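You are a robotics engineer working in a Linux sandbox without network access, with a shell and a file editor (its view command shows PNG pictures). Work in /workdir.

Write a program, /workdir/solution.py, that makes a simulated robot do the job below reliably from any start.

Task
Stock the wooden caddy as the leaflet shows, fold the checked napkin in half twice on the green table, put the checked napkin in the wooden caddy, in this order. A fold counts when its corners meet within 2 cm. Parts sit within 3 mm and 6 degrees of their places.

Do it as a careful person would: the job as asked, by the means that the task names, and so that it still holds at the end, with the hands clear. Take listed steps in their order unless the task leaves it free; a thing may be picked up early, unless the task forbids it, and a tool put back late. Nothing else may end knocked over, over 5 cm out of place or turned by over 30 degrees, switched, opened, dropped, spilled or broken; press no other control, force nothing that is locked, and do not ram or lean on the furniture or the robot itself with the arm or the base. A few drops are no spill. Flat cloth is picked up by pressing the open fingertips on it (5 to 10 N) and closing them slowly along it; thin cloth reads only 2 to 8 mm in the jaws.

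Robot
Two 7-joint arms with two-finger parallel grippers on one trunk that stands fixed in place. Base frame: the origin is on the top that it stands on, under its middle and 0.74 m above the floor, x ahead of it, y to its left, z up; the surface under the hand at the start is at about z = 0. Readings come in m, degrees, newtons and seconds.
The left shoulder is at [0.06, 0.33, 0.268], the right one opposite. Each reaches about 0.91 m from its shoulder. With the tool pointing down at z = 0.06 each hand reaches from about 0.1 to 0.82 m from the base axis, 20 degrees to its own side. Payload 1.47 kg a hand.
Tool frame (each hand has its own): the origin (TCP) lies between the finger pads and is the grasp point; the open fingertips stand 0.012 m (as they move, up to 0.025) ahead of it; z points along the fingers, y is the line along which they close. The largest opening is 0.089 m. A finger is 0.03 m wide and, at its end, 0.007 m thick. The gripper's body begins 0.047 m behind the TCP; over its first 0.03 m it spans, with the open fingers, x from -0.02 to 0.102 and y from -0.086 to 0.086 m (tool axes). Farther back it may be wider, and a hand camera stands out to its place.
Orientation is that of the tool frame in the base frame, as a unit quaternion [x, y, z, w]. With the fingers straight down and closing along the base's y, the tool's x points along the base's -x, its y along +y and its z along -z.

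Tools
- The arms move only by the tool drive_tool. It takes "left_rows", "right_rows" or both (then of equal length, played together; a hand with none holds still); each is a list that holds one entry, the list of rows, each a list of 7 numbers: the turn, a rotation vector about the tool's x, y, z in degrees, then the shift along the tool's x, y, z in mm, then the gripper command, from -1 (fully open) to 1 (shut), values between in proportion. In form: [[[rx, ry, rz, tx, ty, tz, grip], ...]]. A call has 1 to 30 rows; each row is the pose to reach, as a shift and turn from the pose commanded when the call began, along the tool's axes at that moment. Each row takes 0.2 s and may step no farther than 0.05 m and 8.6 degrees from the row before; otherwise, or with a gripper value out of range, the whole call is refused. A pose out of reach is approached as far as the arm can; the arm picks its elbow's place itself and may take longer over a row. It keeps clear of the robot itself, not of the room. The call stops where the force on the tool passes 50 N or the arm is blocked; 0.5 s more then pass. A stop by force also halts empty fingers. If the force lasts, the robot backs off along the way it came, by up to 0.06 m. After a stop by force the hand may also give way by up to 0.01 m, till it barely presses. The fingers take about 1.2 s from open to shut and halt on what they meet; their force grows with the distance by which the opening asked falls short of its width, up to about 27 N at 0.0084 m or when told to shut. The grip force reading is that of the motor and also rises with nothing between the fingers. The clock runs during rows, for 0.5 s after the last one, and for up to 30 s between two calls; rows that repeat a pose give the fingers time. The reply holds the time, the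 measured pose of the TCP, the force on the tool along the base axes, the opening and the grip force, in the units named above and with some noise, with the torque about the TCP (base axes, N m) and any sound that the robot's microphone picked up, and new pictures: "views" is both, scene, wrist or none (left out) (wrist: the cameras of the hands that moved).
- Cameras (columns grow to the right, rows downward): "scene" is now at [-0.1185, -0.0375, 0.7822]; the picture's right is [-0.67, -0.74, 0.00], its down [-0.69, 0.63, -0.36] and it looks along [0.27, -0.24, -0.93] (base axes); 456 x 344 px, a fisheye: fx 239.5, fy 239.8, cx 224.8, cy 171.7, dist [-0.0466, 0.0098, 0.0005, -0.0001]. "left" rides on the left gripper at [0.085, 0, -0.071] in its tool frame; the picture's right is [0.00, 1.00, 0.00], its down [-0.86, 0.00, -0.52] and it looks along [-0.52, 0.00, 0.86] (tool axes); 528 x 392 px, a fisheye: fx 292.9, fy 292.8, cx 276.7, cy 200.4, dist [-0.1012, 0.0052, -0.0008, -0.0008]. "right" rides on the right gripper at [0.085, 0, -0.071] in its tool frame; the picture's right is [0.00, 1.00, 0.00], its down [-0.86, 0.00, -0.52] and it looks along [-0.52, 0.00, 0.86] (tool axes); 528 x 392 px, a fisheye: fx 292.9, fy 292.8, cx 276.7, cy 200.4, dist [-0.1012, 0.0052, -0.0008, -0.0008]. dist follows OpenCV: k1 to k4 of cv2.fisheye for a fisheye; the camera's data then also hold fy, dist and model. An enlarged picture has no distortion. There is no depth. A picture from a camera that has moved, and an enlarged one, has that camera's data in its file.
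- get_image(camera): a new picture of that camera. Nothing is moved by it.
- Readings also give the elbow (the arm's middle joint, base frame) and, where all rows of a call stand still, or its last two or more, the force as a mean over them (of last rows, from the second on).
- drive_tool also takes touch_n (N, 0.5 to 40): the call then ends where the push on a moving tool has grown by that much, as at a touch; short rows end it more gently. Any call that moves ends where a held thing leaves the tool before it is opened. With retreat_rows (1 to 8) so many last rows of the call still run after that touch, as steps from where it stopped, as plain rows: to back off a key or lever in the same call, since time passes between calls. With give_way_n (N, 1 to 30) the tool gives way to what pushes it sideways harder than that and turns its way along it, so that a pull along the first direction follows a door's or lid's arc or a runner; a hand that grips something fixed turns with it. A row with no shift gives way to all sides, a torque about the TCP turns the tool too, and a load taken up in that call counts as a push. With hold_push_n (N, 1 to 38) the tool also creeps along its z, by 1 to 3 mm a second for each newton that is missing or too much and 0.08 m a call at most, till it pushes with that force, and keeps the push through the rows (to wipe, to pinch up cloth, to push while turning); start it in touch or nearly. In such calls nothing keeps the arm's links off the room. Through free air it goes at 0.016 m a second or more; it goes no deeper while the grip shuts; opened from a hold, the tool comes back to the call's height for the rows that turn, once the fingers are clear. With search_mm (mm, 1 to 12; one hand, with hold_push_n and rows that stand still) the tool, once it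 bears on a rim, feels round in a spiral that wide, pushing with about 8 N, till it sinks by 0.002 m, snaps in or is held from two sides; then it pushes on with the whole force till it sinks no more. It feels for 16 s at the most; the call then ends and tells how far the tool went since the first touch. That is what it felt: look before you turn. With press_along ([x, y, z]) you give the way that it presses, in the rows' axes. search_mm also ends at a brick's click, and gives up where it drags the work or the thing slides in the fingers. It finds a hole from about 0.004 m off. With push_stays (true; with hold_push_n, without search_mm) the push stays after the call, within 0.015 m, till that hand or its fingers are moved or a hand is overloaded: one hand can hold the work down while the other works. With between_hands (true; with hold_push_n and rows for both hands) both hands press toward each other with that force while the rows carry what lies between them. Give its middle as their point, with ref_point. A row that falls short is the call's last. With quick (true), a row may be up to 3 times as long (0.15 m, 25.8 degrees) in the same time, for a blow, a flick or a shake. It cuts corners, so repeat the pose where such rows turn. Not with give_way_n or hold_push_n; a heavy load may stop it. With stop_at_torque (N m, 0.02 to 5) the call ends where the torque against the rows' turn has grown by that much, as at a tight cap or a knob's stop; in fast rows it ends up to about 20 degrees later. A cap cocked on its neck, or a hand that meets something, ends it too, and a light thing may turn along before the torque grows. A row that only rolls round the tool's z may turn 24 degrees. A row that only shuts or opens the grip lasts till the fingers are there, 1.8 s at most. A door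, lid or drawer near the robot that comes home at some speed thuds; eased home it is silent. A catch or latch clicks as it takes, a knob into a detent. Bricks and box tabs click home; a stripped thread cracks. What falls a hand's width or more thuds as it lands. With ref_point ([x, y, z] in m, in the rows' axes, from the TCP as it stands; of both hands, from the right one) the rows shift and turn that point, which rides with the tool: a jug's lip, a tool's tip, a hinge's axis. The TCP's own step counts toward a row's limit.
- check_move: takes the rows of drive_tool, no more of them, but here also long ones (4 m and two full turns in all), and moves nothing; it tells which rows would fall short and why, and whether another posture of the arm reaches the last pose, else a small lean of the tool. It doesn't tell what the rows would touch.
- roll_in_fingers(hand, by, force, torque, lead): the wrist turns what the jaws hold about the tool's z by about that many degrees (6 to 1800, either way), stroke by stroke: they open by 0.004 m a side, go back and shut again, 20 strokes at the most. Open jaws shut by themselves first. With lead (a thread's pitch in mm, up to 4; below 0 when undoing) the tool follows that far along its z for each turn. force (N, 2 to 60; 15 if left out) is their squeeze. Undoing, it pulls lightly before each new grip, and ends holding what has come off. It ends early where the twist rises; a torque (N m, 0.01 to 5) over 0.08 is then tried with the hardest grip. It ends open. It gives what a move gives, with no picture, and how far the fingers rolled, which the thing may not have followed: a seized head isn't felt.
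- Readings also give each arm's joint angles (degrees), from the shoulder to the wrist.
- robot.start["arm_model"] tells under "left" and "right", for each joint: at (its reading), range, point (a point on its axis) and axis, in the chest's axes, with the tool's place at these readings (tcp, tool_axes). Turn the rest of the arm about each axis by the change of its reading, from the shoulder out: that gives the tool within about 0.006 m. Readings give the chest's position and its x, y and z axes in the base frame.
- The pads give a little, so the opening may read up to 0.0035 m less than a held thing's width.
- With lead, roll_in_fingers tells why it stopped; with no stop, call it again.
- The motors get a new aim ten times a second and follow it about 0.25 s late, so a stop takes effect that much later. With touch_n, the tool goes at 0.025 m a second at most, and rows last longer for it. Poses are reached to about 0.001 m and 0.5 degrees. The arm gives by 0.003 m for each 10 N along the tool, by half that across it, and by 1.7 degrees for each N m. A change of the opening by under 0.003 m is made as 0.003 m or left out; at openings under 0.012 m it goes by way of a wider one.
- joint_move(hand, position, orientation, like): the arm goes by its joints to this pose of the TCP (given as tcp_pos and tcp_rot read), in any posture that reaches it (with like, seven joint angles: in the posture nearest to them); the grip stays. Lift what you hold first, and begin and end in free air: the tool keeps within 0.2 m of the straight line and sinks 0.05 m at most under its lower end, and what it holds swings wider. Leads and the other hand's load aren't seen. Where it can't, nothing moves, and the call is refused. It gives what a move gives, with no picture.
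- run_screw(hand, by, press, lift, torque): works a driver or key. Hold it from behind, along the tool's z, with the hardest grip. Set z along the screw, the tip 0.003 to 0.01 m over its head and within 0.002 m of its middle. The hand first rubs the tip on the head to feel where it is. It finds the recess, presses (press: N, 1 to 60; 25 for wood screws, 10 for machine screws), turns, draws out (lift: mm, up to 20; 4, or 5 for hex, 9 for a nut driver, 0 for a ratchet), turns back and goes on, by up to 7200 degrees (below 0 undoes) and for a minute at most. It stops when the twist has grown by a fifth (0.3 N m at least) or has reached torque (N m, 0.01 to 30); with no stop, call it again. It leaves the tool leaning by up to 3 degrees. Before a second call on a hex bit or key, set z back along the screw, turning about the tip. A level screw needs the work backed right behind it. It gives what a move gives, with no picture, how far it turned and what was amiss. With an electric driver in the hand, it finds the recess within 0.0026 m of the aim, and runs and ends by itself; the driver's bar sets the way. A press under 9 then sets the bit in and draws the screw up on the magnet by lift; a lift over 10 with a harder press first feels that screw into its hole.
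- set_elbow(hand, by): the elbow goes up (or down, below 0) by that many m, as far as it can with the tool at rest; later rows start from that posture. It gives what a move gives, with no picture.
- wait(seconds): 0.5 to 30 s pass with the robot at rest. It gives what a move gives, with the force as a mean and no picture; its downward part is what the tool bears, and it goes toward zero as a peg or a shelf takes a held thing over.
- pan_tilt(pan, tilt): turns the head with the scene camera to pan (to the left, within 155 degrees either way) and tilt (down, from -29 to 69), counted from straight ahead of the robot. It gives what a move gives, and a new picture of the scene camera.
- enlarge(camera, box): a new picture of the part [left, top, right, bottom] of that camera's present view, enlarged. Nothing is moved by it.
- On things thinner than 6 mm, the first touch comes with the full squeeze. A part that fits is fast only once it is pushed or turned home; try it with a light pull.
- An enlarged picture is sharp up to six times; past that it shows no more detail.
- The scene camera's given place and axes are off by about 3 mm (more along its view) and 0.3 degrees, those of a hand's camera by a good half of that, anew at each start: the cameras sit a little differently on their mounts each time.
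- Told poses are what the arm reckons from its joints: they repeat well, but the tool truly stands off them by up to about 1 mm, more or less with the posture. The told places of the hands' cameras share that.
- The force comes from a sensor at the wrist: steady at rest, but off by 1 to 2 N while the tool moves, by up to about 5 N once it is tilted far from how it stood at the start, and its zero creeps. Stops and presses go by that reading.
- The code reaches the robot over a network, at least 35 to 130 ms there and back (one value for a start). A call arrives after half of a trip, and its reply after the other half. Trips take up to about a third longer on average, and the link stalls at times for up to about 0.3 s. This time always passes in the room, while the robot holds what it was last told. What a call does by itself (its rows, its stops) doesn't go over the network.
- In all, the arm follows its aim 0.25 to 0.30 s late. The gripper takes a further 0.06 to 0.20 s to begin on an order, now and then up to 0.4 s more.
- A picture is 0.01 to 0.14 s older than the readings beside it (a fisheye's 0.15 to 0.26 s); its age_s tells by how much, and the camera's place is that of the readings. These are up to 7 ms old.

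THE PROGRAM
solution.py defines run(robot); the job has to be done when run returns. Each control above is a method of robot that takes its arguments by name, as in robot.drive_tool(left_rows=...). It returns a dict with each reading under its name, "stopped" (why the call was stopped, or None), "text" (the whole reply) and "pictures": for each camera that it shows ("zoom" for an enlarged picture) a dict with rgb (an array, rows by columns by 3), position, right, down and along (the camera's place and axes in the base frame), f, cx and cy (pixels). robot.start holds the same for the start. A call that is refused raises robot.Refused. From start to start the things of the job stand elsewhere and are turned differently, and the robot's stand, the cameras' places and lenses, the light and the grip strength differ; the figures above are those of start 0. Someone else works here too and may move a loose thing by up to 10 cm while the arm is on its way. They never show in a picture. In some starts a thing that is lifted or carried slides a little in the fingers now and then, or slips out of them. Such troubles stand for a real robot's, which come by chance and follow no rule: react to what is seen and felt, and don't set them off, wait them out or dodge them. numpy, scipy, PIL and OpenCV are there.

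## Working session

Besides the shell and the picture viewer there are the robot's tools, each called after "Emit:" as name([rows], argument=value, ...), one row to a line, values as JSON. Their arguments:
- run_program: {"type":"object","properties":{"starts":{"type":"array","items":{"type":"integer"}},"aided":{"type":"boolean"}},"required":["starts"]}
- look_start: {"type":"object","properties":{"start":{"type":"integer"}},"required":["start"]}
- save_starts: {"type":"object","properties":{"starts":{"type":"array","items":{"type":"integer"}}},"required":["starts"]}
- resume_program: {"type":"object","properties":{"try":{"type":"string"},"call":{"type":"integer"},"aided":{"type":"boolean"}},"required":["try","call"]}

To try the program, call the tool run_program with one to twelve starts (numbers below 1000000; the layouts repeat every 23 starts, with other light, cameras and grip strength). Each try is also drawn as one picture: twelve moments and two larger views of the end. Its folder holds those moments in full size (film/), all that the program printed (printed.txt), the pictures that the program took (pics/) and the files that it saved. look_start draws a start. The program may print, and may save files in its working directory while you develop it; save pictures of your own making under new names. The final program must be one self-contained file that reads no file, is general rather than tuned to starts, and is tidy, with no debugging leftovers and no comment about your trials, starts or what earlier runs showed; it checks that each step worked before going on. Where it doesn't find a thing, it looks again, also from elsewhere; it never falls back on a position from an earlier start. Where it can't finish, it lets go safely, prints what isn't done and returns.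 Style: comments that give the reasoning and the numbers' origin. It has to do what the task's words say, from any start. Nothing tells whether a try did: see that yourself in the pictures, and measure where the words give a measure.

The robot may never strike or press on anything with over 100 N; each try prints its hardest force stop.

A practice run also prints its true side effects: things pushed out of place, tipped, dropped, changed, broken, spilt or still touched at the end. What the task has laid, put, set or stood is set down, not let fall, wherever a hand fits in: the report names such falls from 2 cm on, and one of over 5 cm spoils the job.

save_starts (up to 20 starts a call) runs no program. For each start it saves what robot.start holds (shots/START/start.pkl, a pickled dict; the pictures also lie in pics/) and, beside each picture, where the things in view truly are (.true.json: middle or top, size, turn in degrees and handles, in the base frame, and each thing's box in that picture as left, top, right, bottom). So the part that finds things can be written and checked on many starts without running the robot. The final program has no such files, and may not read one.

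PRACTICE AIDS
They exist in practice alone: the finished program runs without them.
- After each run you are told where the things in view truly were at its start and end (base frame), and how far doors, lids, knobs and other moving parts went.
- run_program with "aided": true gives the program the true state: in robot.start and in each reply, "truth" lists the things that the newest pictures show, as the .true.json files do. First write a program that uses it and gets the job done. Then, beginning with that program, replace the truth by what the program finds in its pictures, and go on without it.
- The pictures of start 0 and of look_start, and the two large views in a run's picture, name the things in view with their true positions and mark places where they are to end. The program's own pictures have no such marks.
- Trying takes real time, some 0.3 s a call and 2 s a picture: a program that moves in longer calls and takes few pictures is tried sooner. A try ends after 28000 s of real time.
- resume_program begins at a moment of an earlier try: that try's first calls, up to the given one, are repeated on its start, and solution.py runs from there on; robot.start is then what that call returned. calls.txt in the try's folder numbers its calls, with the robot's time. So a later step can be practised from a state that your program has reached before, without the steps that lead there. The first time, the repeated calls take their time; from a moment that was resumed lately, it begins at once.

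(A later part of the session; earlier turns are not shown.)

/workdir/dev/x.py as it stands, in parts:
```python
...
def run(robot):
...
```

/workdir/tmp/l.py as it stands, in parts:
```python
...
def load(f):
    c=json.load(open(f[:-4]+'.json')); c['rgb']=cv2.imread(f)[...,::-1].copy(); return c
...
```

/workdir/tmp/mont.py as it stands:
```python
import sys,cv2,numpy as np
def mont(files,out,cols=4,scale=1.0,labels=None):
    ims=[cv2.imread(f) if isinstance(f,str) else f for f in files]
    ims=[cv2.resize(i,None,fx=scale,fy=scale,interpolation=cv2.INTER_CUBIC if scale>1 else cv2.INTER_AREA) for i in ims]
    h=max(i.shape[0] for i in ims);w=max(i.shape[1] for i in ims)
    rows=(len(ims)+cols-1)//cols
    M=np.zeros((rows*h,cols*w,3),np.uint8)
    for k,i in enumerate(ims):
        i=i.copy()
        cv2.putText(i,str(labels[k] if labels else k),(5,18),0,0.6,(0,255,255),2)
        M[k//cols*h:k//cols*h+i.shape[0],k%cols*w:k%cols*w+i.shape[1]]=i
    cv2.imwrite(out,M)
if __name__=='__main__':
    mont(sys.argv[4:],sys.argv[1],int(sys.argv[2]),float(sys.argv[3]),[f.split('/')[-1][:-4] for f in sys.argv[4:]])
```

```bash
cd /workdir && cat src/20_view.py src/30_caddy.py src/40_bottles.py
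```

```text
# ---------------------------------------------------------------------------
# Pictures
# ---------------------------------------------------------------------------
class View:
    """A picture with its camera's place and lens."""

    def __init__(self, picture):
        self.lens = picture
        self.eye = np.array(picture["position"], float)
        self.axes = np.array([picture[key] for key in ("right", "down", "along")], float)
        # Tone = (log red/green, log blue/green, log brightness). Light and colour cast only
        # add to it, so tones are told as differences from the green table's.
        self.rgb = cv2.GaussianBlur(np.asarray(picture["rgb"], np.float32), (0, 0), 0.7)
        log = np.log(self.rgb + 4)
        self.tone = np.dstack([log[..., 0] - log[..., 1], log[..., 2] - log[..., 1], log.max(2)])
        # The table is the greenest of the dull surfaces and fills over a tenth of any picture.
        tones = cv2.resize(self.tone, None, fx=1 / 6, fy=1 / 6, interpolation=cv2.INTER_AREA).reshape(-1, 3)
        dull = tones[(np.abs(tones[:, :2]).max(1) < 0.3) & (tones[:, 2] > np.log(25))]
        if len(dull):
            self.tone -= np.median(dull[np.argsort(dull[:, 0] + 0.3 * dull[:, 1])[:len(tones) // 8]], 0)

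    def pixels(self, points, mount=None):
        """Where points show; mount is a trial error of the camera (shift, turn) in its own axes."""
        seen = (np.asarray(points) - self.eye) @ self.axes.T
        if mount is not None:
            seen = Rot.from_rotvec(mount[3:]).inv().apply(seen - mount[:3])
        x, y, z = np.moveaxis(seen, -1, 0)
        lens = self.lens
        if lens.get("model") == "fisheye":
            radius = np.hypot(x, y) + 1e-9
            angle = np.arctan2(radius, z)
            scale = angle * np.polyval([*lens["dist"][::-1], 1], angle ** 2) / radius
        else:
            scale = 1 / np.maximum(z, 1e-6)
        return np.stack([lens["cx"] + lens["f"] * x * scale, lens["cy"] + lens.get("fy", lens["f"]) * y * scale], -1)

    def remount(self, mount):
        self.eye = self.eye + mount[:3] @ self.axes
        self.axes = Rot.from_rotvec(mount[3:]).inv().as_matrix() @ self.axes
        return self

    def sample(self, points, image=None):
        """The tones (or that image's values) at those points, NaN outside the picture."""
        image = self.tone if image is None else image
        uv = self.pixels(points).astype(np.float32)
        flat = uv.reshape(-1, 2)
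        padded = np.pad(flat, ((0, -len(flat) % 1024), (0, 0))).reshape(-1, 1024, 2)   # remap wants a short side
        values = cv2.remap(image, padded, None, cv2.INTER_LINEAR, borderValue=(np.nan,) * 4)
        return values.reshape(-1, *image.shape[2:])[:len(flat)].reshape(*uv.shape[:-1], *image.shape[2:])


class Grid:
    """Square cells on a level plane; columns run along `axis`, rows to its left."""

    def __init__(self, middle, half, cell, axis=(1.0, 0.0, 0.0)):
        self.cell, self.u = cell, np.array(axis, float)
        self.v = left_of(self.u)
        columns, rows = (np.broadcast_to(half, 2) / cell).astype(int)
        self.origin = np.asarray(middle) - cell * (columns * self.u + rows * self.v)
        self.points = self.point(np.stack(np.meshgrid(np.arange(2 * columns + 1), np.arange(2 * rows + 1)), -1))

    def point(self, index):
        """Base-frame point of (column, row)."""
        return self.origin + self.cell * np.asarray(index) @ np.array([self.u, self.v])

    def index(self, point):
        return (np.asarray(point) - self.origin) @ np.array([self.u, self.v]).T / self.cell


def across(view, points, tangents):
    """Unit normals of an outline as the camera sees it: square to the line of sight and the outline."""
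    return unit(np.cross(tangents, points - view.eye))


def edge_profiles(view, points, normals, reach, contrast):
    """How strong an edge lies at each offset along the normals; `contrast` rates a step in tone.

    The step is taken over 3 pixels, about the blur of these cameras."""
    half = 1.5 * np.linalg.norm(points.mean(0) - view.eye) / view.lens["f"]
    offsets = np.arange(-reach, reach + 1e-9, half / 4)
    line = points[:, None] + offsets[:, None] * normals[:, None]
    inner, outer = (view.sample(line + side * half * normals[:, None]) for side in (-1, 1))
    return offsets, np.nan_to_num(contrast(outer - inner))


def best_shift(outlines, shifts):
    """Of the trial shifts, the one that lays the outlines (profiles, normals) on the most edges; and its score."""
    scores = np.mean([np.mean([np.interp(shifts @ normal, offsets, row, 0, 0) for normal, row in zip(normals, rows)], 0)
                      for (offsets, rows), normals in outlines], 0)
    return shifts[np.argmax(scores)], scores.max()


def lattice(*steps):
    """All sums of one vector from each of the lists."""
    total = np.zeros((1, 3))
    for vectors in steps:
        total = (total[:, None] + np.asarray(vectors)).reshape(-1, 3)
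    return total


def span(axis, reach, count):
    return np.linspace(-reach, reach, count)[:, None] * np.asarray(axis, float)


def level_shifts(reach, count):
    return lattice(span([1, 0, 0], reach, count), span([0, 1, 0], reach, count))


# ---------------------------------------------------------------------------
# The caddy: a row of seven holes in a block, and a tray beside it (measured on the thing)
# ---------------------------------------------------------------------------
HOLES, PITCH, HOLE_RADIUS = 7, 0.040, 0.016
BLOCK_TOP, HOLE_FLOOR = 0.030, 0.008
TRAY_FROM_ROW = 0.161                       # middle of the tray's floor from the row of holes
TRAY_SIZE, TRAY_FLOOR, WALL = (0.270, 0.232), 0.006, 0.01
WOOD = np.array([0.36, -0.29])              # its colour, as a tone


class Caddy:
    """Pose of the caddy: `middle` of the row of holes, and `along` the row from the first hole to the last.

    Seen from the tray, the first hole is on the left; so the tray lies to the right of `along`."""

    def __init__(self, middle, along):
        self.middle, self.along = at(middle, BLOCK_TOP), unit(at(along))
        self.front = -left_of(self.along)
        self.tray = at(self.middle + TRAY_FROM_ROW * self.front, TRAY_FLOOR)

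    def hole(self, number):
        return self.middle + (number - (HOLES - 1) / 2) * PITCH * self.along

    def fitted(self, centres):
        """The pose that fits the measured holes {number: centre}; fewer than three leave its turn as it is."""
        numbers, points = np.array(list(centres)), np.array(list(centres.values()))
        along = self.along if len(centres) < 3 else unit((numbers - numbers.mean()) @ points)
        return Caddy(points.mean(0) - (numbers.mean() - (HOLES - 1) / 2) * PITCH * along, along)


def woodness(tones):
    return np.exp(-np.sum((tones[..., :2] - WOOD) ** 2, -1) / 0.22 ** 2)


def search_caddy(view, grid, first=0, roughly=None):
    """Looks over the grid for the row of holes that are still empty, from number `first` on.

    A hole is a dark disc ringed by wood. `roughly` is the row's direction to within 60 degrees."""
    tones = view.sample(grid.points)
    wood = np.nan_to_num(woodness(tones)).astype(np.float32)
    light = np.nan_to_num(tones[..., 2], nan=-1)
    count = int(0.022 / grid.cell)
    radius = grid.cell * np.hypot(*np.mgrid[-count:count + 1, -count:count + 1])

    def mean(image, inner, outer):
        kernel = ((radius >= inner) & (radius < outer)).astype(np.float32)
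        return cv2.filter2D(image, -1, kernel / kernel.sum())

    dark = np.clip((mean(light, 0.017, 0.022) - mean(light, 0, 0.014)) * mean(wood, 0.017, 0.022), 0, 0.5)
    dark = dark + 1e-3 * cv2.GaussianBlur(dark, (0, 0), 3)          # no ties on the clipped tops
    peaks = np.argwhere((dark == cv2.dilate(dark, np.ones((9, 9)))) & (dark > 0.12))[:, ::-1]

    def read(image, points):
        index = np.clip(np.rint(grid.index(points)).astype(int), 0, np.array(image.shape[::-1]) - 1)
        return image[index[..., 1], index[..., 0]]

    def woody(caddy):
        return read(wood, caddy.tray + lattice(span(caddy.along, 0.12, 9), span(caddy.front, 0.1, 7))).mean()

    best, found = 0.1, None
    turns = range(0, 360) if roughly is None else heading(roughly) + np.array(sorted(range(-60, 61), key=abs))
    for peak in grid.point(peaks):
        for along in map(way, turns):
            caddy = Caddy(peak + ((HOLES - 1) / 2 - first) * PITCH * along, along)
            darkness = read(dark, caddy.hole(np.arange(first, HOLES)[:, None]))
            # The weakest hole counts most: a row taken one hole off has one on bare wood.
            score = min(darkness.min() * 2, darkness.mean())
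            # The row looks the same from either end; the tray's side is the one with more wood.
            if score > best and woody(caddy) > max(0.3, woody(Caddy(caddy.middle, -along))):
                best, found = score, caddy
    return found


def measure_holes(view, caddy, first=0):
    """Centres {number: point} of the empty holes that show clearly within half a pitch of where they should be."""
    radial = np.array([way(angle) for angle in np.arange(0, 360, 7.5)])

    def snap(centres, reach):
        outlines = []
        for centre in centres:
            rim = centre + HOLE_RADIUS * radial
            normals = across(view, rim, -left_of(radial))
            outlines.append((edge_profiles(view, rim, normals, 1.5 * reach, lambda step: np.tanh(step[..., 2] / 0.6)),
                             normals))
        return best_shift(outlines, level_shifts(reach, 39))

    # Only steep views count: a slanting one turns an error in height into a level one.
    steep = [n for n in range(first, HOLES) if unit(view.eye - caddy.hole(n))[2] > 0.75]
    common = snap([caddy.hole(n) for n in steep], 0.019)[0] if steep else 0
    centres = {}
    for number in steep:
        centre = caddy.hole(number) + common
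        shift, strength = snap([centre], 0.003)
        if strength > 0.35 and not np.isnan(view.sample(centre + shift + 1.2 * HOLE_RADIUS * radial)).any():
            centres[number] = centre + shift
    return centres


def fit_mount(sightings, caddy):
    """The hand camera's error on its mount, from the holes seen with the hand facing opposite ways.

    sightings: (view, centres). The error turns with the hand and the caddy doesn't, which parts them."""
    def misfit(guess):
        mount, trial = guess[:6], Caddy(caddy.middle + [*guess[6:8], 0], way(heading(caddy.along) + guess[8]))
        pixels = [view.pixels([trial.hole(n) for n in centres], mount) - view.pixels(list(centres.values()))
                  for view, centres in sightings]
        # Weights: 0.3 px for a hole; the data sheet's 2 mm and 0.2 degrees for the mount.
        return np.r_[np.concatenate(pixels).ravel() / 0.3, mount[:3] / 0.002, mount[3:] / np.radians(0.2)]

    return least_squares(misfit, np.zeros(9), x_scale=[0.001] * 8 + [0.1]).x[:6]


# ---------------------------------------------------------------------------
# The bottles and shakers
# ---------------------------------------------------------------------------
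RADIUS = 0.015
BOARD_TOP = 0.008
BODY_SPOTS = 15        # spots at which a body's tone is read: five heights by three sides
# Profiles as (height, radius), measured in a side view.
BOTTLE = 0.001 * np.array([(1.5, 14.6), (10, 15), (20, 15), (30, 15), (40, 15), (50, 15), (61, 15), (65, 14.2),
                           (71, 11.4), (77.5, 8.8), (85, 8.8), (92.7, 8.8)])
SHAKER = 0.001 * np.array([(1.5, 14.6), (10, 15), (20, 15), (30, 15), (40, 15), (50, 15), (61, 15), (65, 13.7),
                           (71, 13.5), (75, 11.4), (78, 7.5)])


class Kind:
    """One of the things to stock, with its tone and by how much light and gloss change its colour."""

    def __init__(self, name, profile, tone, spread):
        self.name, self.profile, self.tone = name, profile, np.array(tone)
        self.spread = np.array([spread, spread, 0.55])

    def likeness(self, tones, parts=3):
        """0 to 1; with parts=2 brightness is left out."""
        return np.nan_to_num(np.exp(-np.sum(((tones - self.tone) / self.spread)[..., :parts] ** 2, -1)))


# The leaflet's steps, which fill the holes from left to right as the caddy's labels say too.
LEAFLET = [Kind("salt", SHAKER, (0.09, 0.06, 0.3), 0.12), Kind("pepper", SHAKER, (0.08, 0.11, -0.95), 0.16),
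           Kind("hot sauce", BOTTLE, (0.9, -0.02, 0.0), 0.35), Kind("mild sauce", BOTTLE, (-0.26, -0.35, -0.3), 0.25),
           Kind("smoky sauce", BOTTLE, (0.59, -0.4, 0.27), 0.25), Kind("ranch", BOTTLE, (-0.17, 0.39, -0.15), 0.22),
           Kind("lime juice", BOTTLE, (0.18, -0.85, 0.1), 0.4)]


def silhouette(view, profile, foot, axis=UP):
    """Points of a bottle's outline with their normals, and spots on its near side, then on its top."""
    eye = view.eye - foot
    height = eye @ axis
    far = np.linalg.norm(eye - height * axis) + 1e-9
    near = unit(eye - height * axis + 1e-9 * view.axes[0])
    side = np.cross(axis, near)
    # Candidates lie on the profile's circles, among them where the sight grazes the body.
    graze = np.arccos(min(RADIUS / far, 0.9))
    turn = np.r_[np.linspace(-graze, graze, 9)[:-1], np.linspace(graze, 2 * np.pi - graze, 11)[:-1]]
    radial = np.tile(np.outer(np.cos(turn), near) + np.outer(np.sin(turn), side), (len(profile), 1))
    levels, radii = np.repeat(profile, len(turn), 0).T
    points = radii[:, None] * radial + levels[:, None] * axis
    # One is on the outline if the line of sight through it cuts none of the circles.
    rays = points - eye
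    cuts = eye + rays[:, None] * ((profile[:, 0] - height) / (levels[:, None] - height + 1e-9))[..., None]
    off_axis = np.linalg.norm(cuts - profile[:, :1] * axis, axis=-1)
    normals = across(view, foot + points, np.cross(axis, radial))
    normals *= np.sign(np.sum(normals * radial, 1))[:, None]
    clear = off_axis > profile[:, 1] - 0.0002
    keep = clear.all(1)
    if profile is SHAKER:                   # the seam under the steel top is its plainest line
        keep |= (levels == SHAKER[7, 0]) & clear[:, 8:].all(1)
    body = lattice(np.linspace(0.008, 0.056, 5)[:, None] * axis,
                   [RADIUS * (np.cos(a) * near + np.sin(a) * side) for a in (-0.6, 0, 0.6)])
    top = lattice([profile[-1, 0] * axis], span(near, 0.007, 5), span(side, 0.007, 5))
    return foot + points[keep], normals[keep], foot + np.r_[body, top]


def step_size(step):
    """0 to 1 for a step in tone; shading changes brightness more readily than colour."""
    return np.tanh(np.linalg.norm(step * [1, 1, 0.6], axis=-1) / 0.25)


def rate(view, kinds, points, normals, body):
    """For poses on the leading axes: how well an outline of each kind's colour stands out there."""
    inside, outside = (view.sample(points + side * 0.003 * normals) for side in (-1, 1))
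    edges = np.nan_to_num(step_size(inside - outside)).mean(-1)
    shown = view.sample(body)
    tone = np.median(shown[..., :BODY_SPOTS, :], -2)
    # The shakers have little colour to go by, but their steel tops glint.
    glint = np.clip(np.nan_to_num(shown[..., BODY_SPOTS:, 2]).max(-1) / 0.7, 0.4, 1)
    return np.stack([edges * np.sqrt(kind.likeness(tone)) * kind.likeness(inside, 2).mean(-1)
                     * (glint if kind.profile is SHAKER else 1) for kind in kinds])


def search_bottles(view, kinds, around, reach):
    """The best place {kind: (foot, rating)} for each kind, standing within reach of a point.

    The outline depends only on the distance from under the camera, so it is made once a ring."""
    below, places, ratings = at(view.eye, BOARD_TOP), [], []
    for far in np.arange(max(0.005, apart(around, below) - reach), apart(around, below) + reach, 0.003):
        turns = Rot.from_euler("z", np.arange(0, 2 * np.pi, 0.003 / far)).as_matrix()
        turns = turns[np.linalg.norm((below + turns[:, :, 0] * far - around)[:, :2], axis=1) < reach]
        rating = np.zeros((len(kinds), len(turns)))
        for profile in (BOTTLE, SHAKER):
            alike = [i for i, kind in enumerate(kinds) if kind.profile is profile]
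            if alike and len(turns):
                points, normals, body = silhouette(view, profile, below + [far, 0, 0])
                points, normals, body = (part @ turns.transpose(0, 2, 1)
                                         for part in (points - below, normals, body - below))
                rating[alike] = rate(view, [kinds[i] for i in alike], below + points, normals, below + body)
        places.append(below + turns[:, :, 0] * far)
        ratings.append(rating)
    places, ratings = np.concatenate(places), np.concatenate(ratings, 1)
    return {kind: (places[np.argmax(rating)], rating.max()) for kind, rating in zip(kinds, ratings)}


def snap_bottle(views, kind, foot):
    """Lays a standing bottle's outline on the edges in views from above and aslant; returns its foot.

    The two directions together tell the height, which is that of one of the surfaces it can stand on."""
    fits = []
    for height, odds in ((0.0, 1.0), (BOARD_TOP, 1.15), (BLOCK_TOP, 1.0)):    # in doubt it is still on the board
        spot = at(foot, height)
        for reach in (0.007, 0.0012):
            parts = []
            for view in views:
                points, normals, _ = silhouette(view, kind.profile, spot)
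                parts.append((edge_profiles(view, points, normals, 1.5 * reach, step_size), normals))
            shift, strength = best_shift(parts, level_shifts(reach, 17))
            spot = spot + shift
        fits.append((odds * strength, spot))
    return max(fits, key=lambda fit: fit[0])[1]


def held_foot(view, kind, tcp, rot):
    """Where the held bottle's foot is, in tool axes. A bottle that slides goes down and may lean sideways."""
    sideways, fingers = rot.apply([[0, 1, 0], [0, 0, 1]])
    fits = []
    for depth in np.arange(0.048, 0.1, 0.001):
        points, normals, _ = silhouette(view, kind.profile, tcp + depth * fingers, -fingers)
        level = depth - (points - tcp) @ fingers
        # The foot and the top show; between them the fingers hide the outline.
        foot, top = level < 0.015, (level > 0.063) & (np.abs(normals @ fingers) > 0.3)
        (shift, foot_score), (_, top_score) = (
            best_shift([(edge_profiles(view, points[part], normals[part], 0.004, step_size), normals[part])],
                       span(sideways, 0.003, 13)) for part in (foot, top))
        colour = kind.likeness(view.sample(points[foot] + shift - 0.004 * normals[foot])).mean()
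        fits.append((foot_score * np.sqrt(colour) + top_score, shift @ sideways, depth))
    return np.array([0, *max(fits)[1:]])
```

```bash
cd /workdir && cat src/50_stock.py src/60_cloth.py; cat dev/aid.py dev/log.py dev/full.py
```

```text
class Workplace:
    """What the steps share: the arms, the cameras and where the caddy was last seen."""

    # Out of the head camera's way and over free table, clear of the leaflet's height (0.265 m) on the right.
    PARK = {"left": np.array([0.36, 0.30, 0.24]), "right": np.array([0.42, -0.36, 0.34])}
    HEAD_POSES = [(0, 69), (-50, 60), (50, 60), (-100, 60), (100, 60)]      # the first covers both arms' reach

    def __init__(self, robot):
        self.rig = Rig(robot)
        self.mount = {hand: np.zeros(6) for hand in HANDS}
        self.caddy = None

    def look(self, hand):
        return View(self.rig.call("get_image", camera=hand)["pictures"][hand]).remount(self.mount[hand])

    def look_with_head(self, pan, tilt):
        self.rig.call("pan_tilt", pan=pan, tilt=tilt)
        self.rig.call("wait", seconds=0.5)                  # pictures lag, and the head has to be at rest
        return View(self.rig.call("get_image", camera="scene")["pictures"]["scene"])

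    def unfold_arms(self):
        """From any posture into the elbow-up one. A joint move may sag by 5 cm, so it starts high."""
        self.rig.move({hand: [(at(self.rig.pos(hand), 0.38), self.rig.rot(hand))] for hand in HANDS})
        for hand in HANDS:
            self.rig.swing(hand, at(self.PARK[hand], 0.38), way(180))

    def park(self):
        """Up till the fingertips clear the bottles, then by the joints, since the wrists may have to unwind."""
        rig = self.rig
        rig.move({hand: [(at(rig.pos(hand), max(0.22, rig.pos(hand)[2])), rig.rot(hand))] for hand in HANDS})
        if apart(rig.pos("left"), rig.pos("right")) < 0.3:  # too near each other to turn
            first = min(HANDS, key=lambda hand: apart(rig.pos(hand), self.PARK[hand]))
            rig.go(first, self.PARK[first])
        for hand in HANDS:
            rig.swing(hand, self.PARK[hand], way(150))

    def find_caddy(self, first=0):
        """Finds the caddy by its empty holes, to about a centimetre."""
        roughly = self.caddy and self.caddy.along
        reach = Grid([0.35, 0, BLOCK_TOP], (0.55, 0.8), 0.002)
        views = chain(map(self.look, HANDS[::-1] if self.caddy else ()),
                      (self.look_with_head(*pose) for pose in self.HEAD_POSES), map(self.look, HANDS))
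        for view in views:
            caddy = search_caddy(view, reach, first, roughly)
            if caddy:
                self.caddy = caddy
                return
        raise Trouble("I can't find the caddy's holes")


class Stocker:
    """Puts the seven things in their holes with the hand on the caddy's side."""

    GRIP = 0.056           # TCP above the foot: the gripper's body then clears the 0.101 m tall neighbours
    HOVER = 0.16           # open fingertips pass over the bottles
    CARRY = 0.205          # a held bottle passes over them even after sliding by 4 cm
    SURVEY = 0.28

    def __init__(self, place):
        self.place, self.rig = place, place.rig
        self.hand = "right" if place.caddy.middle[1] < 0 else "left"
        self.standing = {}                                  # kind: foot, of those not yet stocked

    @property
    def facing(self):
        """The camera then stands over the empty holes, and the fingers close across the row."""
        return -self.place.caddy.along

    def view_from(self, pos, facing=None, **options):
        self.rig.go(self.hand, pos, down(self.facing if facing is None else facing), rest=2, **options)
        return self.place.look(self.hand)

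    def calibrate(self):
        """The holes leave 1 mm of play, less than the hand camera's error; so that is measured first."""
        place = self.place
        for _ in range(3):
            spot, sightings = at(place.caddy.middle, 0.22), []
            for facing in (-self.facing, self.facing):
                self.rig.swing(self.hand, at(spot, 0.28), facing)
                view = self.view_from(spot, facing)
                sightings.append((view, measure_holes(view, place.caddy)))
            if all(len(centres) >= 3 for _, centres in sightings):
                place.mount[self.hand] = fit_mount(sightings, place.caddy)
                place.caddy = place.caddy.fitted({**sightings[0][1], **sightings[1][1]})
                return
            self.rig.go(self.hand, place.PARK[self.hand])
            place.find_caddy()
        raise Trouble("I can't see the caddy's holes from close by")

    def survey(self, kind, attempt):
        """Looks from above for all that is still to stock, around the caddy until `kind` shows."""
        caddy = self.place.caddy
        todo = LEAFLET[LEAFLET.index(kind):]
        spots = [caddy.tray + far * caddy.along + side * caddy.front
                 for far in (-0.2, -0.1, 0.05, 0.2) for side in (-0.04, 0.08)]
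        for spot in np.roll(spots, -attempt, 0):
            if 0.25 < apart(spot, SHOULDER[self.hand]) < 0.7:
                self.rig.go(self.hand, at(self.rig.pos(self.hand), self.SURVEY))
                found = search_bottles(self.view_from(at(spot, self.SURVEY)), todo, spot, 0.24)
                self.standing = {each: foot for each, (foot, rating) in found.items() if rating > 0.25}
                if kind in self.standing:
                    return

    def grip_facing(self, kind):
        """A turn of the hand at which the open fingers, 5 cm to each side with their links, have room."""
        foot = self.standing[kind]
        others = np.array([at(p - foot) for each, p in self.standing.items() if each is not kind] + [[1, 1, 0]])

        def room(facing):
            return np.hypot(others @ facing, np.maximum(np.abs(others @ left_of(facing)) - 0.045, 0)).min()

        facings = [way(heading(self.facing) + turn) for turn in (0, 20, -20, 40, -40, 60, -60, 80, -80, 100, -100)]
        return max((f for f in facings if abs(self.rig.wrist_angle(self.hand, foot, f)) < 165),
                   key=lambda facing: min(room(facing), 0.03))

    def locate(self, kind):
        """Ends with the open hand over the thing, just seen there; returns its foot."""
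        for attempt in range(8):
            if kind not in self.standing:
                self.survey(kind, attempt)
                if kind not in self.standing:
                    break
            guess, facing = self.standing[kind], self.grip_facing(kind)
            over = at(guess, self.HOVER)
            views = [self.view_from(over + ahead * facing, facing, opening=0.055) for ahead in (0.06, 0)]
            foot, rating = search_bottles(views[1], [kind], guess, 0.04)[kind]
            if rating < 0.28:
                del self.standing[kind]
                continue
            self.standing[kind] = foot = snap_bottle(views, kind, foot)
            if apart(foot, guess) < 0.012:                  # else it has been moved, maybe between the views
                return foot
        raise Trouble(f"I can't find the {kind.name} standing anywhere")

    def holds(self):
        """Body or, after a slide, shoulder."""
        return 0.014 < self.rig.width(self.hand) < 0.034

    def pick(self, kind):
        rig, hand = self.rig, self.hand
        foot = self.locate(kind)
        rig.go(hand, at(foot, self.HOVER - 0.02))
        rig.go(hand, foot + self.GRIP * UP, touch_n=6)
        if rig.pos(hand)[2] < foot[2] + self.GRIP + 0.004:  # nothing was in the fingers' way
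            rig.stay(hand, opening=0)
            if self.holds() and not rig.go(hand, at(foot, self.CARRY)) and self.holds():
                return True
        self.withdraw()
        return False

    def withdraw(self):
        self.rig.stay(self.hand, opening=0.048)
        self.rig.go(self.hand, at(self.rig.pos(self.hand), max(self.HOVER, self.rig.pos(self.hand)[2])))

    def insert(self, kind, number):
        """Sets the held thing down on the floor of its hole; False if it left the hand on the way."""
        place, rig, hand = self.place, self.rig, self.hand
        for _ in range(6):
            rig.go(hand, at(rig.pos(hand), self.CARRY))
            view = self.view_from(at(place.caddy.hole(number), self.CARRY))
            if not self.holds():
                return False
            centres = measure_holes(view, place.caddy, number)
            if number not in centres:
                rig.go(hand, at(place.caddy.middle, self.SURVEY), rest=2)
                place.find_caddy(number)
                continue
            place.caddy = place.caddy.fitted(centres)
            foot = held_foot(view, kind, rig.pos(hand), rig.rot(hand))
            rot = down(self.facing)
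            seat = at(place.caddy.hole(number), HOLE_FLOOR) - rot.apply(foot)
            # The second, short move takes out what the first leaves over.
            rig.go(hand, at(seat, 0.14), rot)
            rig.go(hand, at(seat, 0.135), rot)
            rig.go(hand, seat - 0.007 * UP, rot, touch_n=5)
            halfway = seat[2] + (BLOCK_TOP - HOLE_FLOOR) / 2
            if self.holds() and rig.pos(hand)[2] > halfway:             # it stands on the rim
                rig.stay(hand, 3, hold_push_n=5, search_mm=4)
            if self.holds() and rig.pos(hand)[2] < halfway:
                return True
        raise Trouble(f"the {kind.name} won't go into its hole")

    def stands_in_hole(self, kind, number):
        """From above, its top hides the hole's wooden floor, and the caddy is still where it was."""
        caddy = self.place.caddy
        hole = caddy.hole(number)
        view = self.view_from(at(hole, self.CARRY) + 0.05 * self.facing)
        top = view.sample(at(hole, HOLE_FLOOR + kind.profile[-1, 0]) + level_shifts(0.004, 5))
        block = view.sample(hole + lattice(span(caddy.front, 0.018, 2), span(caddy.along, 0.015, 2)))
        note('stands', woodness(top).mean(), woodness(block).mean(), len(measure_holes(view, caddy, number + 1)))  # DEV
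        return woodness(top).mean() < 0.3 < woodness(block).mean() and (
            number == HOLES - 1 or number + 1 in measure_holes(view, caddy, number + 1))

    def stock(self, kind, number):
        for _ in range(6):
            if self.pick(kind):
                seated = self.insert(kind, number)
                self.withdraw()
                del self.standing[kind]
                if seated and self.stands_in_hole(kind, number):
                    return
        raise Trouble(f"I can't get the {kind.name} into its hole")

    def put_down(self):
        """Stands a thing that is still in the hand on the tray's floor."""
        if self.holds() and self.rig.opening[self.hand] == 0:
            self.rig.move({self.hand: [(at(spot, self.CARRY), down(self.facing))
                                       for spot in (self.rig.pos(self.hand), self.place.caddy.tray)]})
            self.rig.go(self.hand, self.place.caddy.tray + (self.GRIP - 0.01) * UP, touch_n=5)
        self.withdraw()


# ---------------------------------------------------------------------------
# The napkin in pictures
# ---------------------------------------------------------------------------
NAPKIN, CHECK = 0.33, 0.0165           # its side and that of one check, measured on it
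STRIPES, PLAIN = [(0, 0), (0, 1), (1, 0), (1, 1)], [(2, 2)]


def shades(view):
    """The picture as 0 for the ground and 2, 3, 4 for white, pink and red checks.

    Redness tells them apart in any shade; wood is as red as pink but yellower."""
    redness, blueness = view.tone[..., 0], view.tone[..., 1]
    cloth = np.clip((blueness + 0.12 * redness + 0.09) / 0.04, 0, 1)
    return (np.interp(redness, [0.06, 0.21, 0.4, 0.72], [0, 2, 3, 4]) * cloth).astype(np.float32)


def largest_outline(grid, mask):
    """Outline of the mask's largest patch, as points; none if it is empty."""
    outlines = cv2.findContours(mask.astype(np.uint8), cv2.RETR_EXTERNAL, cv2.CHAIN_APPROX_NONE)[0]
    return grid.point(max(outlines, key=cv2.contourArea)[:, 0]) if outlines else np.zeros((0, 3))


def napkin_outline(view, grid):
    """The napkin's outline, or None. Even in a heap it is over 0.1 m across, and part of it is red."""
    shade = np.nan_to_num(view.sample(grid.points, shades(view)))
    near_red = cv2.dilate((shade > 3.5).astype(np.uint8), np.ones((int(4 * CHECK / grid.cell),) * 2))
    mask = cv2.medianBlur((shade > 1).astype(np.uint8), 5) & near_red
    outline = largest_outline(grid, mask)
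    return outline if len(outline) and cv2.contourArea(outline[:, :2].astype(np.float32)) > 0.01 else None


class Patch:
    """The smallest rectangle round an outline; its `size` counts along `roughly` first, then across."""

    def __init__(self, outline, roughly):
        points = outline[:, :2].astype(np.float32)
        self.along = way(heading(roughly) + (cv2.minAreaRect(points)[2] - heading(roughly) + 45) % 90 - 45)
        axes = np.array([self.along, left_of(self.along)])
        low, high = (outline @ axes.T).min(0), (outline @ axes.T).max(0)
        self.outline, self.middle, self.size = outline, (low + high) / 2 @ axes, high - low
        self.filled = cv2.contourArea(points) / self.size.prod()

    def reach(self, point, toward, band=0.02):
        """How far the outline lies from a point in that direction, as the mean over a band."""
        offsets = self.outline - point
        far = offsets[np.abs(offsets @ left_of(toward)) < band] @ toward
        return np.median(far[far > far.mean()]) if len(far) > 10 else np.nan


def table_edge(view, napkin):
    """A point on the table's edge beyond the napkin, and the way out there."""
    grid = Grid(at(napkin), 0.5, 0.004)
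    tones = view.sample(grid.points)
    green = (np.abs(np.nan_to_num(tones[..., :2], nan=1)).max(-1) < 0.07).astype(np.uint8)
    outline = largest_outline(grid, cv2.medianBlur(green, 7))
    best, edge = 40, None                                   # at least 40 cells of straight edge
    for out in map(way, heading(napkin) + np.arange(-80, 80, 0.5)):
        far = outline @ out
        points = outline[far > far.max() - 0.008]
        # The picture's own border is no edge: there has to be floor in sight beyond it.
        points = points[view.sample(points + 0.04 * out)[:, 2] > -1.5]
        if len(points) > best:
            best, edge = len(points), points
    if edge is None:
        return None
    out = left_of(np.linalg.svd(edge - edge.mean(0), full_matrices=False)[2][0])
    return edge.mean(0), out * np.sign(out @ edge.mean(0))


class Corner:
    """A corner of the napkin: the cloth lies between the hems `first` and `second`, which is to its left.

    stripes tells for each hem whether a red stripe runs along it. With an even number of
    checks a side, opposite hems differ in that."""

    def __init__(self, point, first, stripes, misfit):
        self.point, self.first, self.second = point, first, left_of(first)
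        self.stripes, self.misfit = stripes, misfit

    def inside(self, by):
        return self.point + by * (self.first + self.second)


def search_corners(view, around, reach, turns, checks, cell, stripes=STRIPES, rim=0.009):
    """Lays the pattern of a flat corner, so many checks long and with a rim of ground, on the picture.

    Returns the places where it fits best, the best first. With stripes=PLAIN only the outline counts."""
    ceiling = 2 if stripes == PLAIN else 4
    shade = np.minimum(shades(view), ceiling)
    margin = int(rim / cell)
    ticks = cell * np.arange(-margin, int(checks * CHECK / cell))
    x, y = np.meshgrid(ticks, ticks)
    patterns = [cv2.blur(np.where((x < 0) | (y < 0), 0, 2 + (y // CHECK + first) % 2 + (x // CHECK + second) % 2)
                         .clip(0, ceiling).astype(np.float32), (3, 3)) for first, second in stripes]
    found = []
    for first in map(way, turns):
        grid = Grid(around + ticks.mean() * (first + left_of(first)), reach + np.ptp(ticks) / 2 + cell, cell, first)
        image = np.nan_to_num(view.sample(grid.points, shade), nan=2)
        for kind, pattern in zip(stripes, patterns):
            misfit = cv2.matchTemplate(image, pattern, cv2.TM_SQDIFF) / pattern.size
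            lowest = (misfit == cv2.erode(misfit, np.ones((15, 15)))) & (misfit <= max(0.5, misfit.min()))
            found += [Corner(grid.point([column + margin - 0.5, row + margin - 0.5]), first, kind, misfit[row, column])
                      for row, column in np.argwhere(lowest)]
    corners = []
    for corner in sorted(found, key=lambda each: each.misfit):
        if all(apart(corner.point, other.point) > 0.03 for other in corners):
            corners.append(corner)
    return corners


def measure_corner(view, point, first, reach, checks=3, turn=24, **options):
    """The corner near that point and direction: first roughly, then finely."""
    rough = search_corners(view, point, reach, heading(first) + np.arange(-turn, turn + 1, 4), checks, 0.0015, **options)[0]
    options["stripes"] = [rough.stripes]
    return search_corners(view, rough.point, 0.003, heading(rough.first) + np.arange(-3, 4), checks, 0.0006, **options)[0]


def corner_between(view, point, hems, reach, checks=3, turn=12, **options):
    """Like measure_corner, for two hems in any order, each as (direction, whether it is red or None)."""
    (first, first_red), (_, second_red) = hems if left_of(hems[0][0]) @ hems[1][0] > 0 else hems[::-1]
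    stripes = PLAIN if first_red is None else [(first_red, second_red)]
    return measure_corner(view, at(point, 0.003), first, reach, checks, turn, stripes=stripes, **options)


def cloth_share(view, points):
    """The share of the points that show cloth."""
    return np.mean(view.sample(points, shades(view)) > 1)


def find_tray(view, caddy):
    """The caddy as its wooden outline shows it near its last place, or None. The holes are full by then."""
    grid = Grid(at(caddy.tray, BLOCK_TOP), 0.3, 0.002)
    wood = cv2.medianBlur((np.nan_to_num(woodness(view.sample(grid.points))) > 0.4).astype(np.uint8), 5)
    count, labels = cv2.connectedComponents(wood)
    near = np.linalg.norm(grid.points - grid.points.mean((0, 1)), axis=-1) < 0.1       # the floor is wooden too
    outline = largest_outline(grid, labels == 1 + np.argmax(np.bincount(labels[near], minlength=count + 1)[1:]))
    if len(outline) < 100:
        return None
    patch = Patch(outline, caddy.along)
    note('wood', patch)  # DEV
    if abs(patch.size[0] - TRAY_SIZE[0] - 2 * WALL) > 0.025:
        return None
    front = -left_of(patch.along)
    return Caddy(patch.middle + (patch.size[1] / 2 - WALL - TRAY_SIZE[1] / 2 - TRAY_FROM_ROW) * front, patch.along)

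def ab(a,b,z=0.0): return np.array([(b-a)*0.70711,(a+b)*0.70711,z])
def toab(p): p=np.array(p); return np.stack([(p[...,1]-p[...,0])*0.70711,(p[...,0]+p[...,1])*0.70711],-1)
UA=ab(1,0); UB=ab(0,1)
NAMES=['white shaker','black shaker','red sauce bottle','green sauce bottle','orange sauce bottle','ranch bottle','lime juice bottle']
def things(r):
    t=r.get('truth'); t=t.get('things',[]) if isinstance(t,dict) else t or []
    return {x['name']:x for x in t if 'centre' in x or 'own_corners' in x}
def mm(p): p=np.array(p); return np.round(1000*np.r_[toab(p),p[2:]],1).tolist()
NOTES=[]
def note(tag,*v): NOTES.append((tag,v))
TUNE={}
def T(k,d): return TUNE.get(k,d)
def stage(tag): pass
import pickle,traceback
import time; T0=time.time(); ELB=[]; LOG=[]; TR={}; RIG=[]; OUT=[]; TEXT=[]
_call=Rig.call
def call(s,tool,**kw):
    RIG[:]=[s]
    r=_call(s,tool,**kw); TR.update(things(r))
    TEXT.append((tool,{k:v for k,v in kw.items() if 'rows' not in k},[len(v[0]) for k,v in kw.items() if k.endswith('_rows')],r['text'],{h:(mm(s.pos(h)),s.read[h+'_joint angles'],s.width(h)) for h in HANDS}))
    for c,p in (r.get('pictures') or {}).items(): LOG.append((c,p,things(r),{h:(s.pos(h),s.rot(h).as_quat()) for h in HANDS}))
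    if 'leant' in r['text']: say(f'LEANT@{len(TEXT)}')
    if 'short by' in r['text']: say(f'short@{len(TEXT)}')
    if tool=='drive_tool' and 'hold_push_n' not in kw and min(np.linalg.norm(s.force(h)) for h in HANDS)>4.5: say(f'TOUCH@{len(TEXT)}')
    ELB.append((toab(r.get('right_elbow',[0,0,0]))[1],len(TEXT)))
    if 'search_mm' in kw: say('search')
    elif r.get('stopped') and 'touch_n' not in kw: say('STOP',r['stopped'][:70])
    return r
Rig.call=call
def say(*a): OUT.append(' '.join(map(str,a)))
def own(): return np.array(TR['checked napkin']['own_corners'])
def i3(v): return ','.join('%.0f'%x for x in v)
def err(p):
    if 'checked napkin' not in TR: return i3(mm(p)[:2])
    return p
def near(p):
    C=own(); k=np.argmin(np.linalg.norm(C-p,axis=1)); return f'{k}:{i3(mm(p-C[k])[:2])}'
def note(tag,*v):
    NOTES.append((tag,[vars(x) if hasattr(x,'__dict__') else x for x in v],len(LOG)))
    aided='checked napkin' in TR
    if tag=='pinch': say(f'{v[0][0]}w{v[1]*1000:.1f}[{i3(np.array(v[2])[::2]*1000)}:{v[3]*1000:.1f}]')
    elif tag=='width': say(f'D{v[0]*1000:.0f}')
    elif tag=='corner': say(f'c{v[0][0]}({v[2]:.2f} {v[4]:.2f})')
    elif tag=='end': say(f'e{v[0][0]}({near(v[1]) if aided and v[0]=="right" else ""} {v[2]:.2f} {i3(v[3][:2])})')
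    elif tag=='free': say(f'f({near(v[1]) if aided else ""} {v[2]:.2f} {i3(v[4][:2])})')
    elif tag=='top': say(f't({near(v[1]) if aided else ""} {v[2]:.2f} g{i3(mm(v[3])[:2])})')
    elif tag=='halves': say('H',i3(np.ravel(v[0])*1000))
    elif tag=='patch': say(f'P({i3(v[0].size*1000)} {v[0].filled:.2f})')
    elif tag=='mid': say('mid',i3(mm(v[1]-own()[2:].mean(0))[:2]) if aided else '')
    elif tag=='wood': say(f'W({i3(v[0].size*1000)})')
    elif tag in ('corners','stands'): pass
    else: say(tag,*v)
def stage(tag):
    if 'checked napkin' not in TR: return
    RIG[0].call('get_image',camera='scene'); C=own(); NOTES.append((tag,C,len(LOG)))
    g=max(np.linalg.norm(C[i]-C[j]) for i in range(4) for j in range(i))
    if tag=='laid' and C[:,2].max()>0.05 and np.linalg.norm(C[0]-C[3])>0.1: return
    if tag in ('pinched2','hung','laid2','over2'): say(f'\n {tag}',i3(mm(C[3]-C[0])),i3(mm(C[2]-C[1])),'J%.0f'%RIG[0].read['right_joint angles'][6],'|')
    elif tag in ('clasped','lifted'): say(tag[0].upper(),i3([1000*(C[k]-RIG[0].tip('right'))@UA for k in (3,0,2,1)]))
    elif g>0.1: say(f'\n {tag}@{len(TEXT)} {i3(mm(C[3]-C[0])[:2])} {i3(mm(C[2]-C[1])[:2])} |')
    else: say(f'\n {tag}@{len(TEXT)} '+' '.join(i3(mm(C[k]-C[1])[:2]) for k in (2,3,0))+f' M{1000*g:.0f} |')
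def finish():
    print(*OUT,'elb%.0f@%d'%(1000*min(ELB)[0],min(ELB)[1]),'real',round(time.time()-T0)); pickle.dump((LOG,NOTES),open('log.pkl','wb')); pickle.dump(TEXT,open('text.pkl','wb'))
def resumed(robot):
    w=Workplace(robot); w.rig.call('wait',seconds=0.5); w.rig.call('get_image',camera='scene'); LOG.clear()
    for h in HANDS: w.rig.opening[h]=0 if w.rig.width(h)<0.011 else w.rig.width(h)
    w.caddy=Caddy(ab(-0.5196,0.038),UA)
    return w,Folder(w)
def jaws(rig,hs=HANDS,r=75):
    for h in hs: rig.call('enlarge',camera=h,box=[277-r,235-r,277+r,235+r])
_run=run
def run(robot):
    try: _run(robot)
    except Exception: say(traceback.format_exc()[-600:])
    finish()
```

```bash
cd /workdir && cat tmp/x.py tmp/w.py tmp/l.py; ls runs | tail -15; cat runs/099_start114/printed.txt; grep -n "T('" src/*.py; grep -n -i "stop" runs/099_start114/calls.txt | tail
```

```text
import pickle,sys,os
r=sys.argv[1] if sys.argv[1]!='-' else sorted(os.listdir('runs'))[-1]
T=pickle.load(open(f'runs/{r}/text.pkl','rb')); a,b=(int(sys.argv[2]),int(sys.argv[3])) if len(sys.argv)>2 else (0,0)
for i,(tool,kw,n,text,H) in enumerate(T):
    L=[l for l in text.split('\n') if not l.startswith(('left_','right_','chest','head','clock','left joints allow','right joints allow','picture','truth','done','scene','zoom','left:','right:'))]
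    if a<=i+1<=b or (a==b==0 and any(k in text for k in('short','blocked','limit','thud','reach'))):
        kw.pop('views',0); print(i+1,tool,str(kw)[:50],n,' '.join(f"{h[0]}{[round(x) for x in p]}w{w*1000:.1f}" for h,(p,j,w) in H.items()),' / '.join(L)[:330] if tool=='drive_tool' else '')
# montage of the hand pictures of the newest (or given) run: w.py run cols scale [first last]
exec(open('tmp/l.py').read())
import os
r=sys.argv[1] if sys.argv[1]!='-' else sorted(os.listdir('runs'))[-1]
LOG,N=pickle.load(open(f'runs/{r}/log.pkl','rb')); a,b=(int(sys.argv[4]),int(sys.argv[5])) if len(sys.argv)>4 else (0,999)
idx=[i for i in range(len(LOG)) if LOG[i][0]!='scene'][a:b]
show([np.clip(LOG[i][1]['rgb']*1.3,0,255).astype(np.uint8) for i in idx],int(sys.argv[2]),float(sys.argv[3]),[f'{i} {LOG[i][0]} '+' '.join(t for t,v,k in N if k==i+1) for i in idx])
import pickle,glob,sys,cv2,numpy as np
sys.path.insert(0,'/workdir/tmp')
from mont import mont
np.set_printoptions(precision=2,suppress=True,linewidth=170)
def src(*names):
    return ''.join(open(f).read() for f in sorted(glob.glob('/workdir/src/*.py')))+open('/workdir/dev/aid.py').read()
exec(src())
def logs(pat='runs/02[45]_*'):
    return {f.split('/')[1]:pickle.load(open(f,'rb')) for f in sorted(glob.glob(pat+'/log.pkl'))}
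def show(ims,cols=4,scale=1.0,labels=None,out='tmp/a.png'): mont([np.ascontiguousarray(i[...,::-1]) if i.ndim==3 else cv2.cvtColor(i,cv2.COLOR_GRAY2BGR) for i in ims],out,cols,scale,labels)
import json
def load(f):
    c=json.load(open(f[:-4]+'.json')); c['rgb']=cv2.imread(f)[...,::-1].copy(); return c
def get(l,tag,i=0): return [x for x in l if x[0]==tag][i]
096_start86
097_start67
098_start103
099_start104
099_start105
099_start106
099_start107
099_start108
099_start109
099_start110
099_start111
099_start112
099_start113
099_start114
099_start115
Done: the caddy is stocked, and the napkin lies in it, folded twice.
short@70 search cr(0.28 0.66) cr(0.70 1.02) cl(0.19 0.82) cl(0.20 0.83) STOP stopped in row 5 (left hand): the force on the tool passed its limit a lw2.0[9:1.3] cr(0.28 0.43) rw2.4[-9:1.3] snag 1.00 D285 f(0:3,3 0.38 2,-9) f(1:-0,4 0.29 -1,-2) 
 fold1@201 -7,-0 -6,4 | P(346,167 0.94) el( 0.12 9,-2) er(0:3,1 0.10 8,-1) lw4.1[29,-2:0.8] rw4.3[-28,7:2.6] over 0.00 
 pinched2 1,-2,5 -7,4,1 J-157 | 
 hung 1,-2,4 -9,-2,0 J-148 | el( 0.25 -1,-13) er(1:3,-0 0.23 -0,3) t(1:-1,2 0.35 g4,-5) stray 9.6 
 laid2 0,-3,4 -4,-11,-1 J-161 | 
 hung 1,-3,5 -5,-1,0 J-145 | el( 0.25 -1,-12) er(1:2,1 0.17 -1,4) t(1:-2,2 0.35 g5,-5) stray 7.9 
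 laid2 0,-3,4 -4,-8,-1 J-156 | 
 hung 1,-4,5 -6,0,1 J-143 | el( 0.25 -1,-11) er(1:2,0 0.17 -1,4) t(1:-1,2 0.35 g4,-5) stray 8.2 
 laid2 1,-3,4 -4,-8,-1 J-156 | 
 fold2@245 -4,-7 -5,-6 -3,-1 M9 | W(288,313) tray [0.0, -1.5, 0.0] 0.2 P(170,173 0.91) rw5.2[6:2.5] 
 pinched@258 -4,-7 -4,-5 -2,-1 M8 | 
 tray@263 1,-5 -5,-4 -4,-1 M6 | W(290,313) tray [0.7, -0.1, 0.0] 0.0 room [-8.8, 5.1, 6.0] [40. 19.] [0.166 0.17 ] elb-329@134 real 1062
src/80_fold.py:235:        self.bring_over(middle + (self.LET_OUT - 0.002) * out + T('recess', 0.006) * self.lead, -out, turn)
src/80_fold.py:357:            for depth in T('depths', (0.03, 0.02, 0.04)):
src/80_fold.py:376:        for attempts_left in reversed(range(T('attempts', 5))):
src/80_fold.py:412:        for aside in T('asides', (0.03, 0.045, 0.015, 0.055)):
```

```bash
cd /workdir && python3 - <<'E'
import pickle
T=pickle.load(open('runs/099_start114/text.pkl','rb'))
for i,t in enumerate(T):
    if 'passed its limit' in t[3]: print(i+1); k=i+1
import subprocess
print(subprocess.run(f'python3 tmp/x.py 099_start114 {k-16} {k+8}',shell=True,capture_output=True,text=True).stdout)
print(T[k-1][3][:1500])
print(T[k-2][3][:1500])
E
python3 tmp/w.py 099_start114 4 0.7 41 53
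```

```text
172
156 joint_move {'hand': 'right', 'position': [0.18657759902998872 [] l[-43, 466, 240]w88.8 r[-141, 122, 170]w48.0 
157 drive_tool {} [5] l[-43, 466, 240]w88.8 r[-116, 43, 96]w79.9 
158 get_image {'camera': 'right'} [] l[-43, 466, 240]w88.8 r[-116, 43, 96]w79.9 
159 drive_tool {} [3] l[-43, 467, 240]w88.8 r[-134, 41, 33]w12.7 
160 drive_tool {'hold_push_n': 3} [7] l[-43, 467, 240]w88.8 r[-134, 42, 28]w12.5 
161 drive_tool {'hold_push_n': 3} [6] l[-43, 467, 240]w88.8 r[-128, 2, 28]w12.7 
162 drive_tool {} [2] l[-43, 466, 240]w88.8 r[-129, 1, 76]w12.7 
163 drive_tool {} [3] l[-43, 467, 240]w88.8 r[-119, 3, 95]w79.9 
164 get_image {'camera': 'right'} [] l[-43, 467, 240]w88.8 r[-119, 3, 95]w79.9 
165 joint_move {'hand': 'left', 'position': [0.2502689079218631,  [] l[-96, 257, 170]w88.8 r[-119, 3, 95]w79.9 
166 drive_tool {} [5] l[-17, 222, 95]w79.9 r[-119, 3, 95]w79.9 
167 get_image {'camera': 'left'} [] l[-17, 222, 95]w79.9 r[-119, 3, 95]w79.9 
168 drive_tool {} [3] l[-24, 220, 95]w79.9 r[-119, 3, 95]w79.9 
169 get_image {'camera': 'left'} [] l[-24, 220, 95]w79.9 r[-119, 3, 95]w79.9 
170 drive_tool {} [5] l[-22, 202, 35]w46.1 r[-119, 3, 95]w79.9 
171 drive_tool {'hold_push_n': 8} [8] l[-23, 203, 24]w46.8 r[-119, 3, 95]w79.9 
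172 drive_tool {'hold_push_n': 8} [11] l[-29, 202, 26]w25.6 r[-119, 3, 95]w79.9 stops so far: 1, the hardest at 50 N / stopped in row 5 (left hand): the force on the tool passed its limit at 50 N (the readings are from after the stop); the commanded pose is now the measured one
173 drive_tool {} [1] l[-30, 202, 34]w2.0 r[-119, 3, 95]w79.9 stops so far: 1, the hardest at 50 N
174 drive_tool {} [2] l[-29, 202, 47]w2.0 r[-119, 3, 95]w79.9 stops so far: 1, the hardest at 50 N
175 drive_tool {} [3] l[-29, 202, 47]w2.0 r[-102, -23, 95]w79.9 stops so far: 1, the hardest at 50 N
176 get_image {'camera': 'right'} [] l[-29, 202, 47]w2.0 r[-102, -23, 95]w79.9 
177 drive_tool {} [8] l[-29, 202, 47]w2.0 r[-100, -21, 34]w46.1 stops so far: 1, the hardest at 50 N
178 drive_tool {'hold_push_n': 8} [8] l[-29, 202, 47]w2.0 r[-100, -20, 24]w46.8 stops so far: 1, the hardest at 50 N
179 drive_tool {'hold_push_n': 8} [11] l[-29, 202, 47]w2.0 r[-108, -8, 25]w2.4 stops so far: 1, the hardest at 50 N
180 drive_tool {} [1] l[-29, 202, 47]w2.0 r[-110, -7, 34]w2.4 stops so far: 1, the hardest at 50 N

clock: 267.5
left_tcp_pos: [0.1635, 0.1222, 0.026]
left_tcp_rot: [-0.354, 0.935, -0.015, 0.007]
left_force: [0.3, 0.2, 1.4]
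left_wrist_torque: [-0.05, 0.05, 0.01]
left_gripper_width: 0.0256
left_grasp_force: 0.0
left_joint angles: [56.7, -19.4, 10.8, 178.1, 8.5, 19.5, -79.6]
left_elbow: [0.025, 0.3649, 0.562]
right_tcp_pos: [0.0858, -0.0821, 0.0951]
right_tcp_rot: [0.895, -0.446, 0.0, -0.001]
right_force: [0.1, 0.7, -0.3]
right_wrist_torque: [-0.08, 0.02, 0.01]
right_gripper_width: 0.0799
right_grasp_force: 0.0
right_joint angles: [69.7, -34.0, 17.5, 170.2, 14.1, 43.4, 127.1]
right_elbow: [0.0031, -0.4389, 0.539]
left joints allow a turn about the tool's z of: [140.0, -110.0]
chest position: [0.0001, 0.0, 0.2681]
chest axes: [[1.0, 0.0, 0.0], [0.0, 1.0, 0.0], [0.0, 0.0, 1.0]]
head pan, tilt: [-0.1, 68.7]
stops so far: 1, the hardest at 50 N
stopped in row 5 (left hand): the force on the tool passed its limit at 50 N (the readings are from after the stop); the commanded pose is now the measured one
clock: 266.0
left_tcp_pos: [0.1593, 0.1273, 0.024]
left_tcp_rot: [-0.351, 0.936, -0.01, 0.004]
left_force: [-2.2, 0.9, 7.5]
left_mean force: [-0.95, 1.11, 6.07]
left_wrist_torque: [0.05, 0.15, 0.0]
left_gripper_width: 0.0468
left_grasp_force: 1.2
left_joint angles: [57.4, -20.0, 10.4, 178.8, 9.1, 19.9, -80.1]
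left_elbow: [0.024, 0.368, 0.5609]
right_tcp_pos: [0.0858, -0.0821, 0.0951]
right_tcp_rot: [0.895, -0.446, 0.0, -0.001]
right_force: [0.1, 0.6, -0.2]
right_mean force: [0.11, 0.62, -0.19]
right_wrist_torque: [-0.08, 0.02, 0.01]
right_gripper_width: 0.0799
right_grasp_force: 0.0
right_joint angles: [69.7, -34.0, 17.5, 170.2, 14.1, 43.4, 127.1]
right_elbow: [0.0031, -0.4389, 0.539]
left joints allow a turn about the tool's z of: [140.0, -90.0]
chest position: [0.0001, 0.0, 0.2681]
chest axes: [[1.0, 0.0, 0.0], [0.0, 1.0, 0.0], [0.0, 0.0, 1.0]]
head pan, tilt: [-0.1, 68.7]
```

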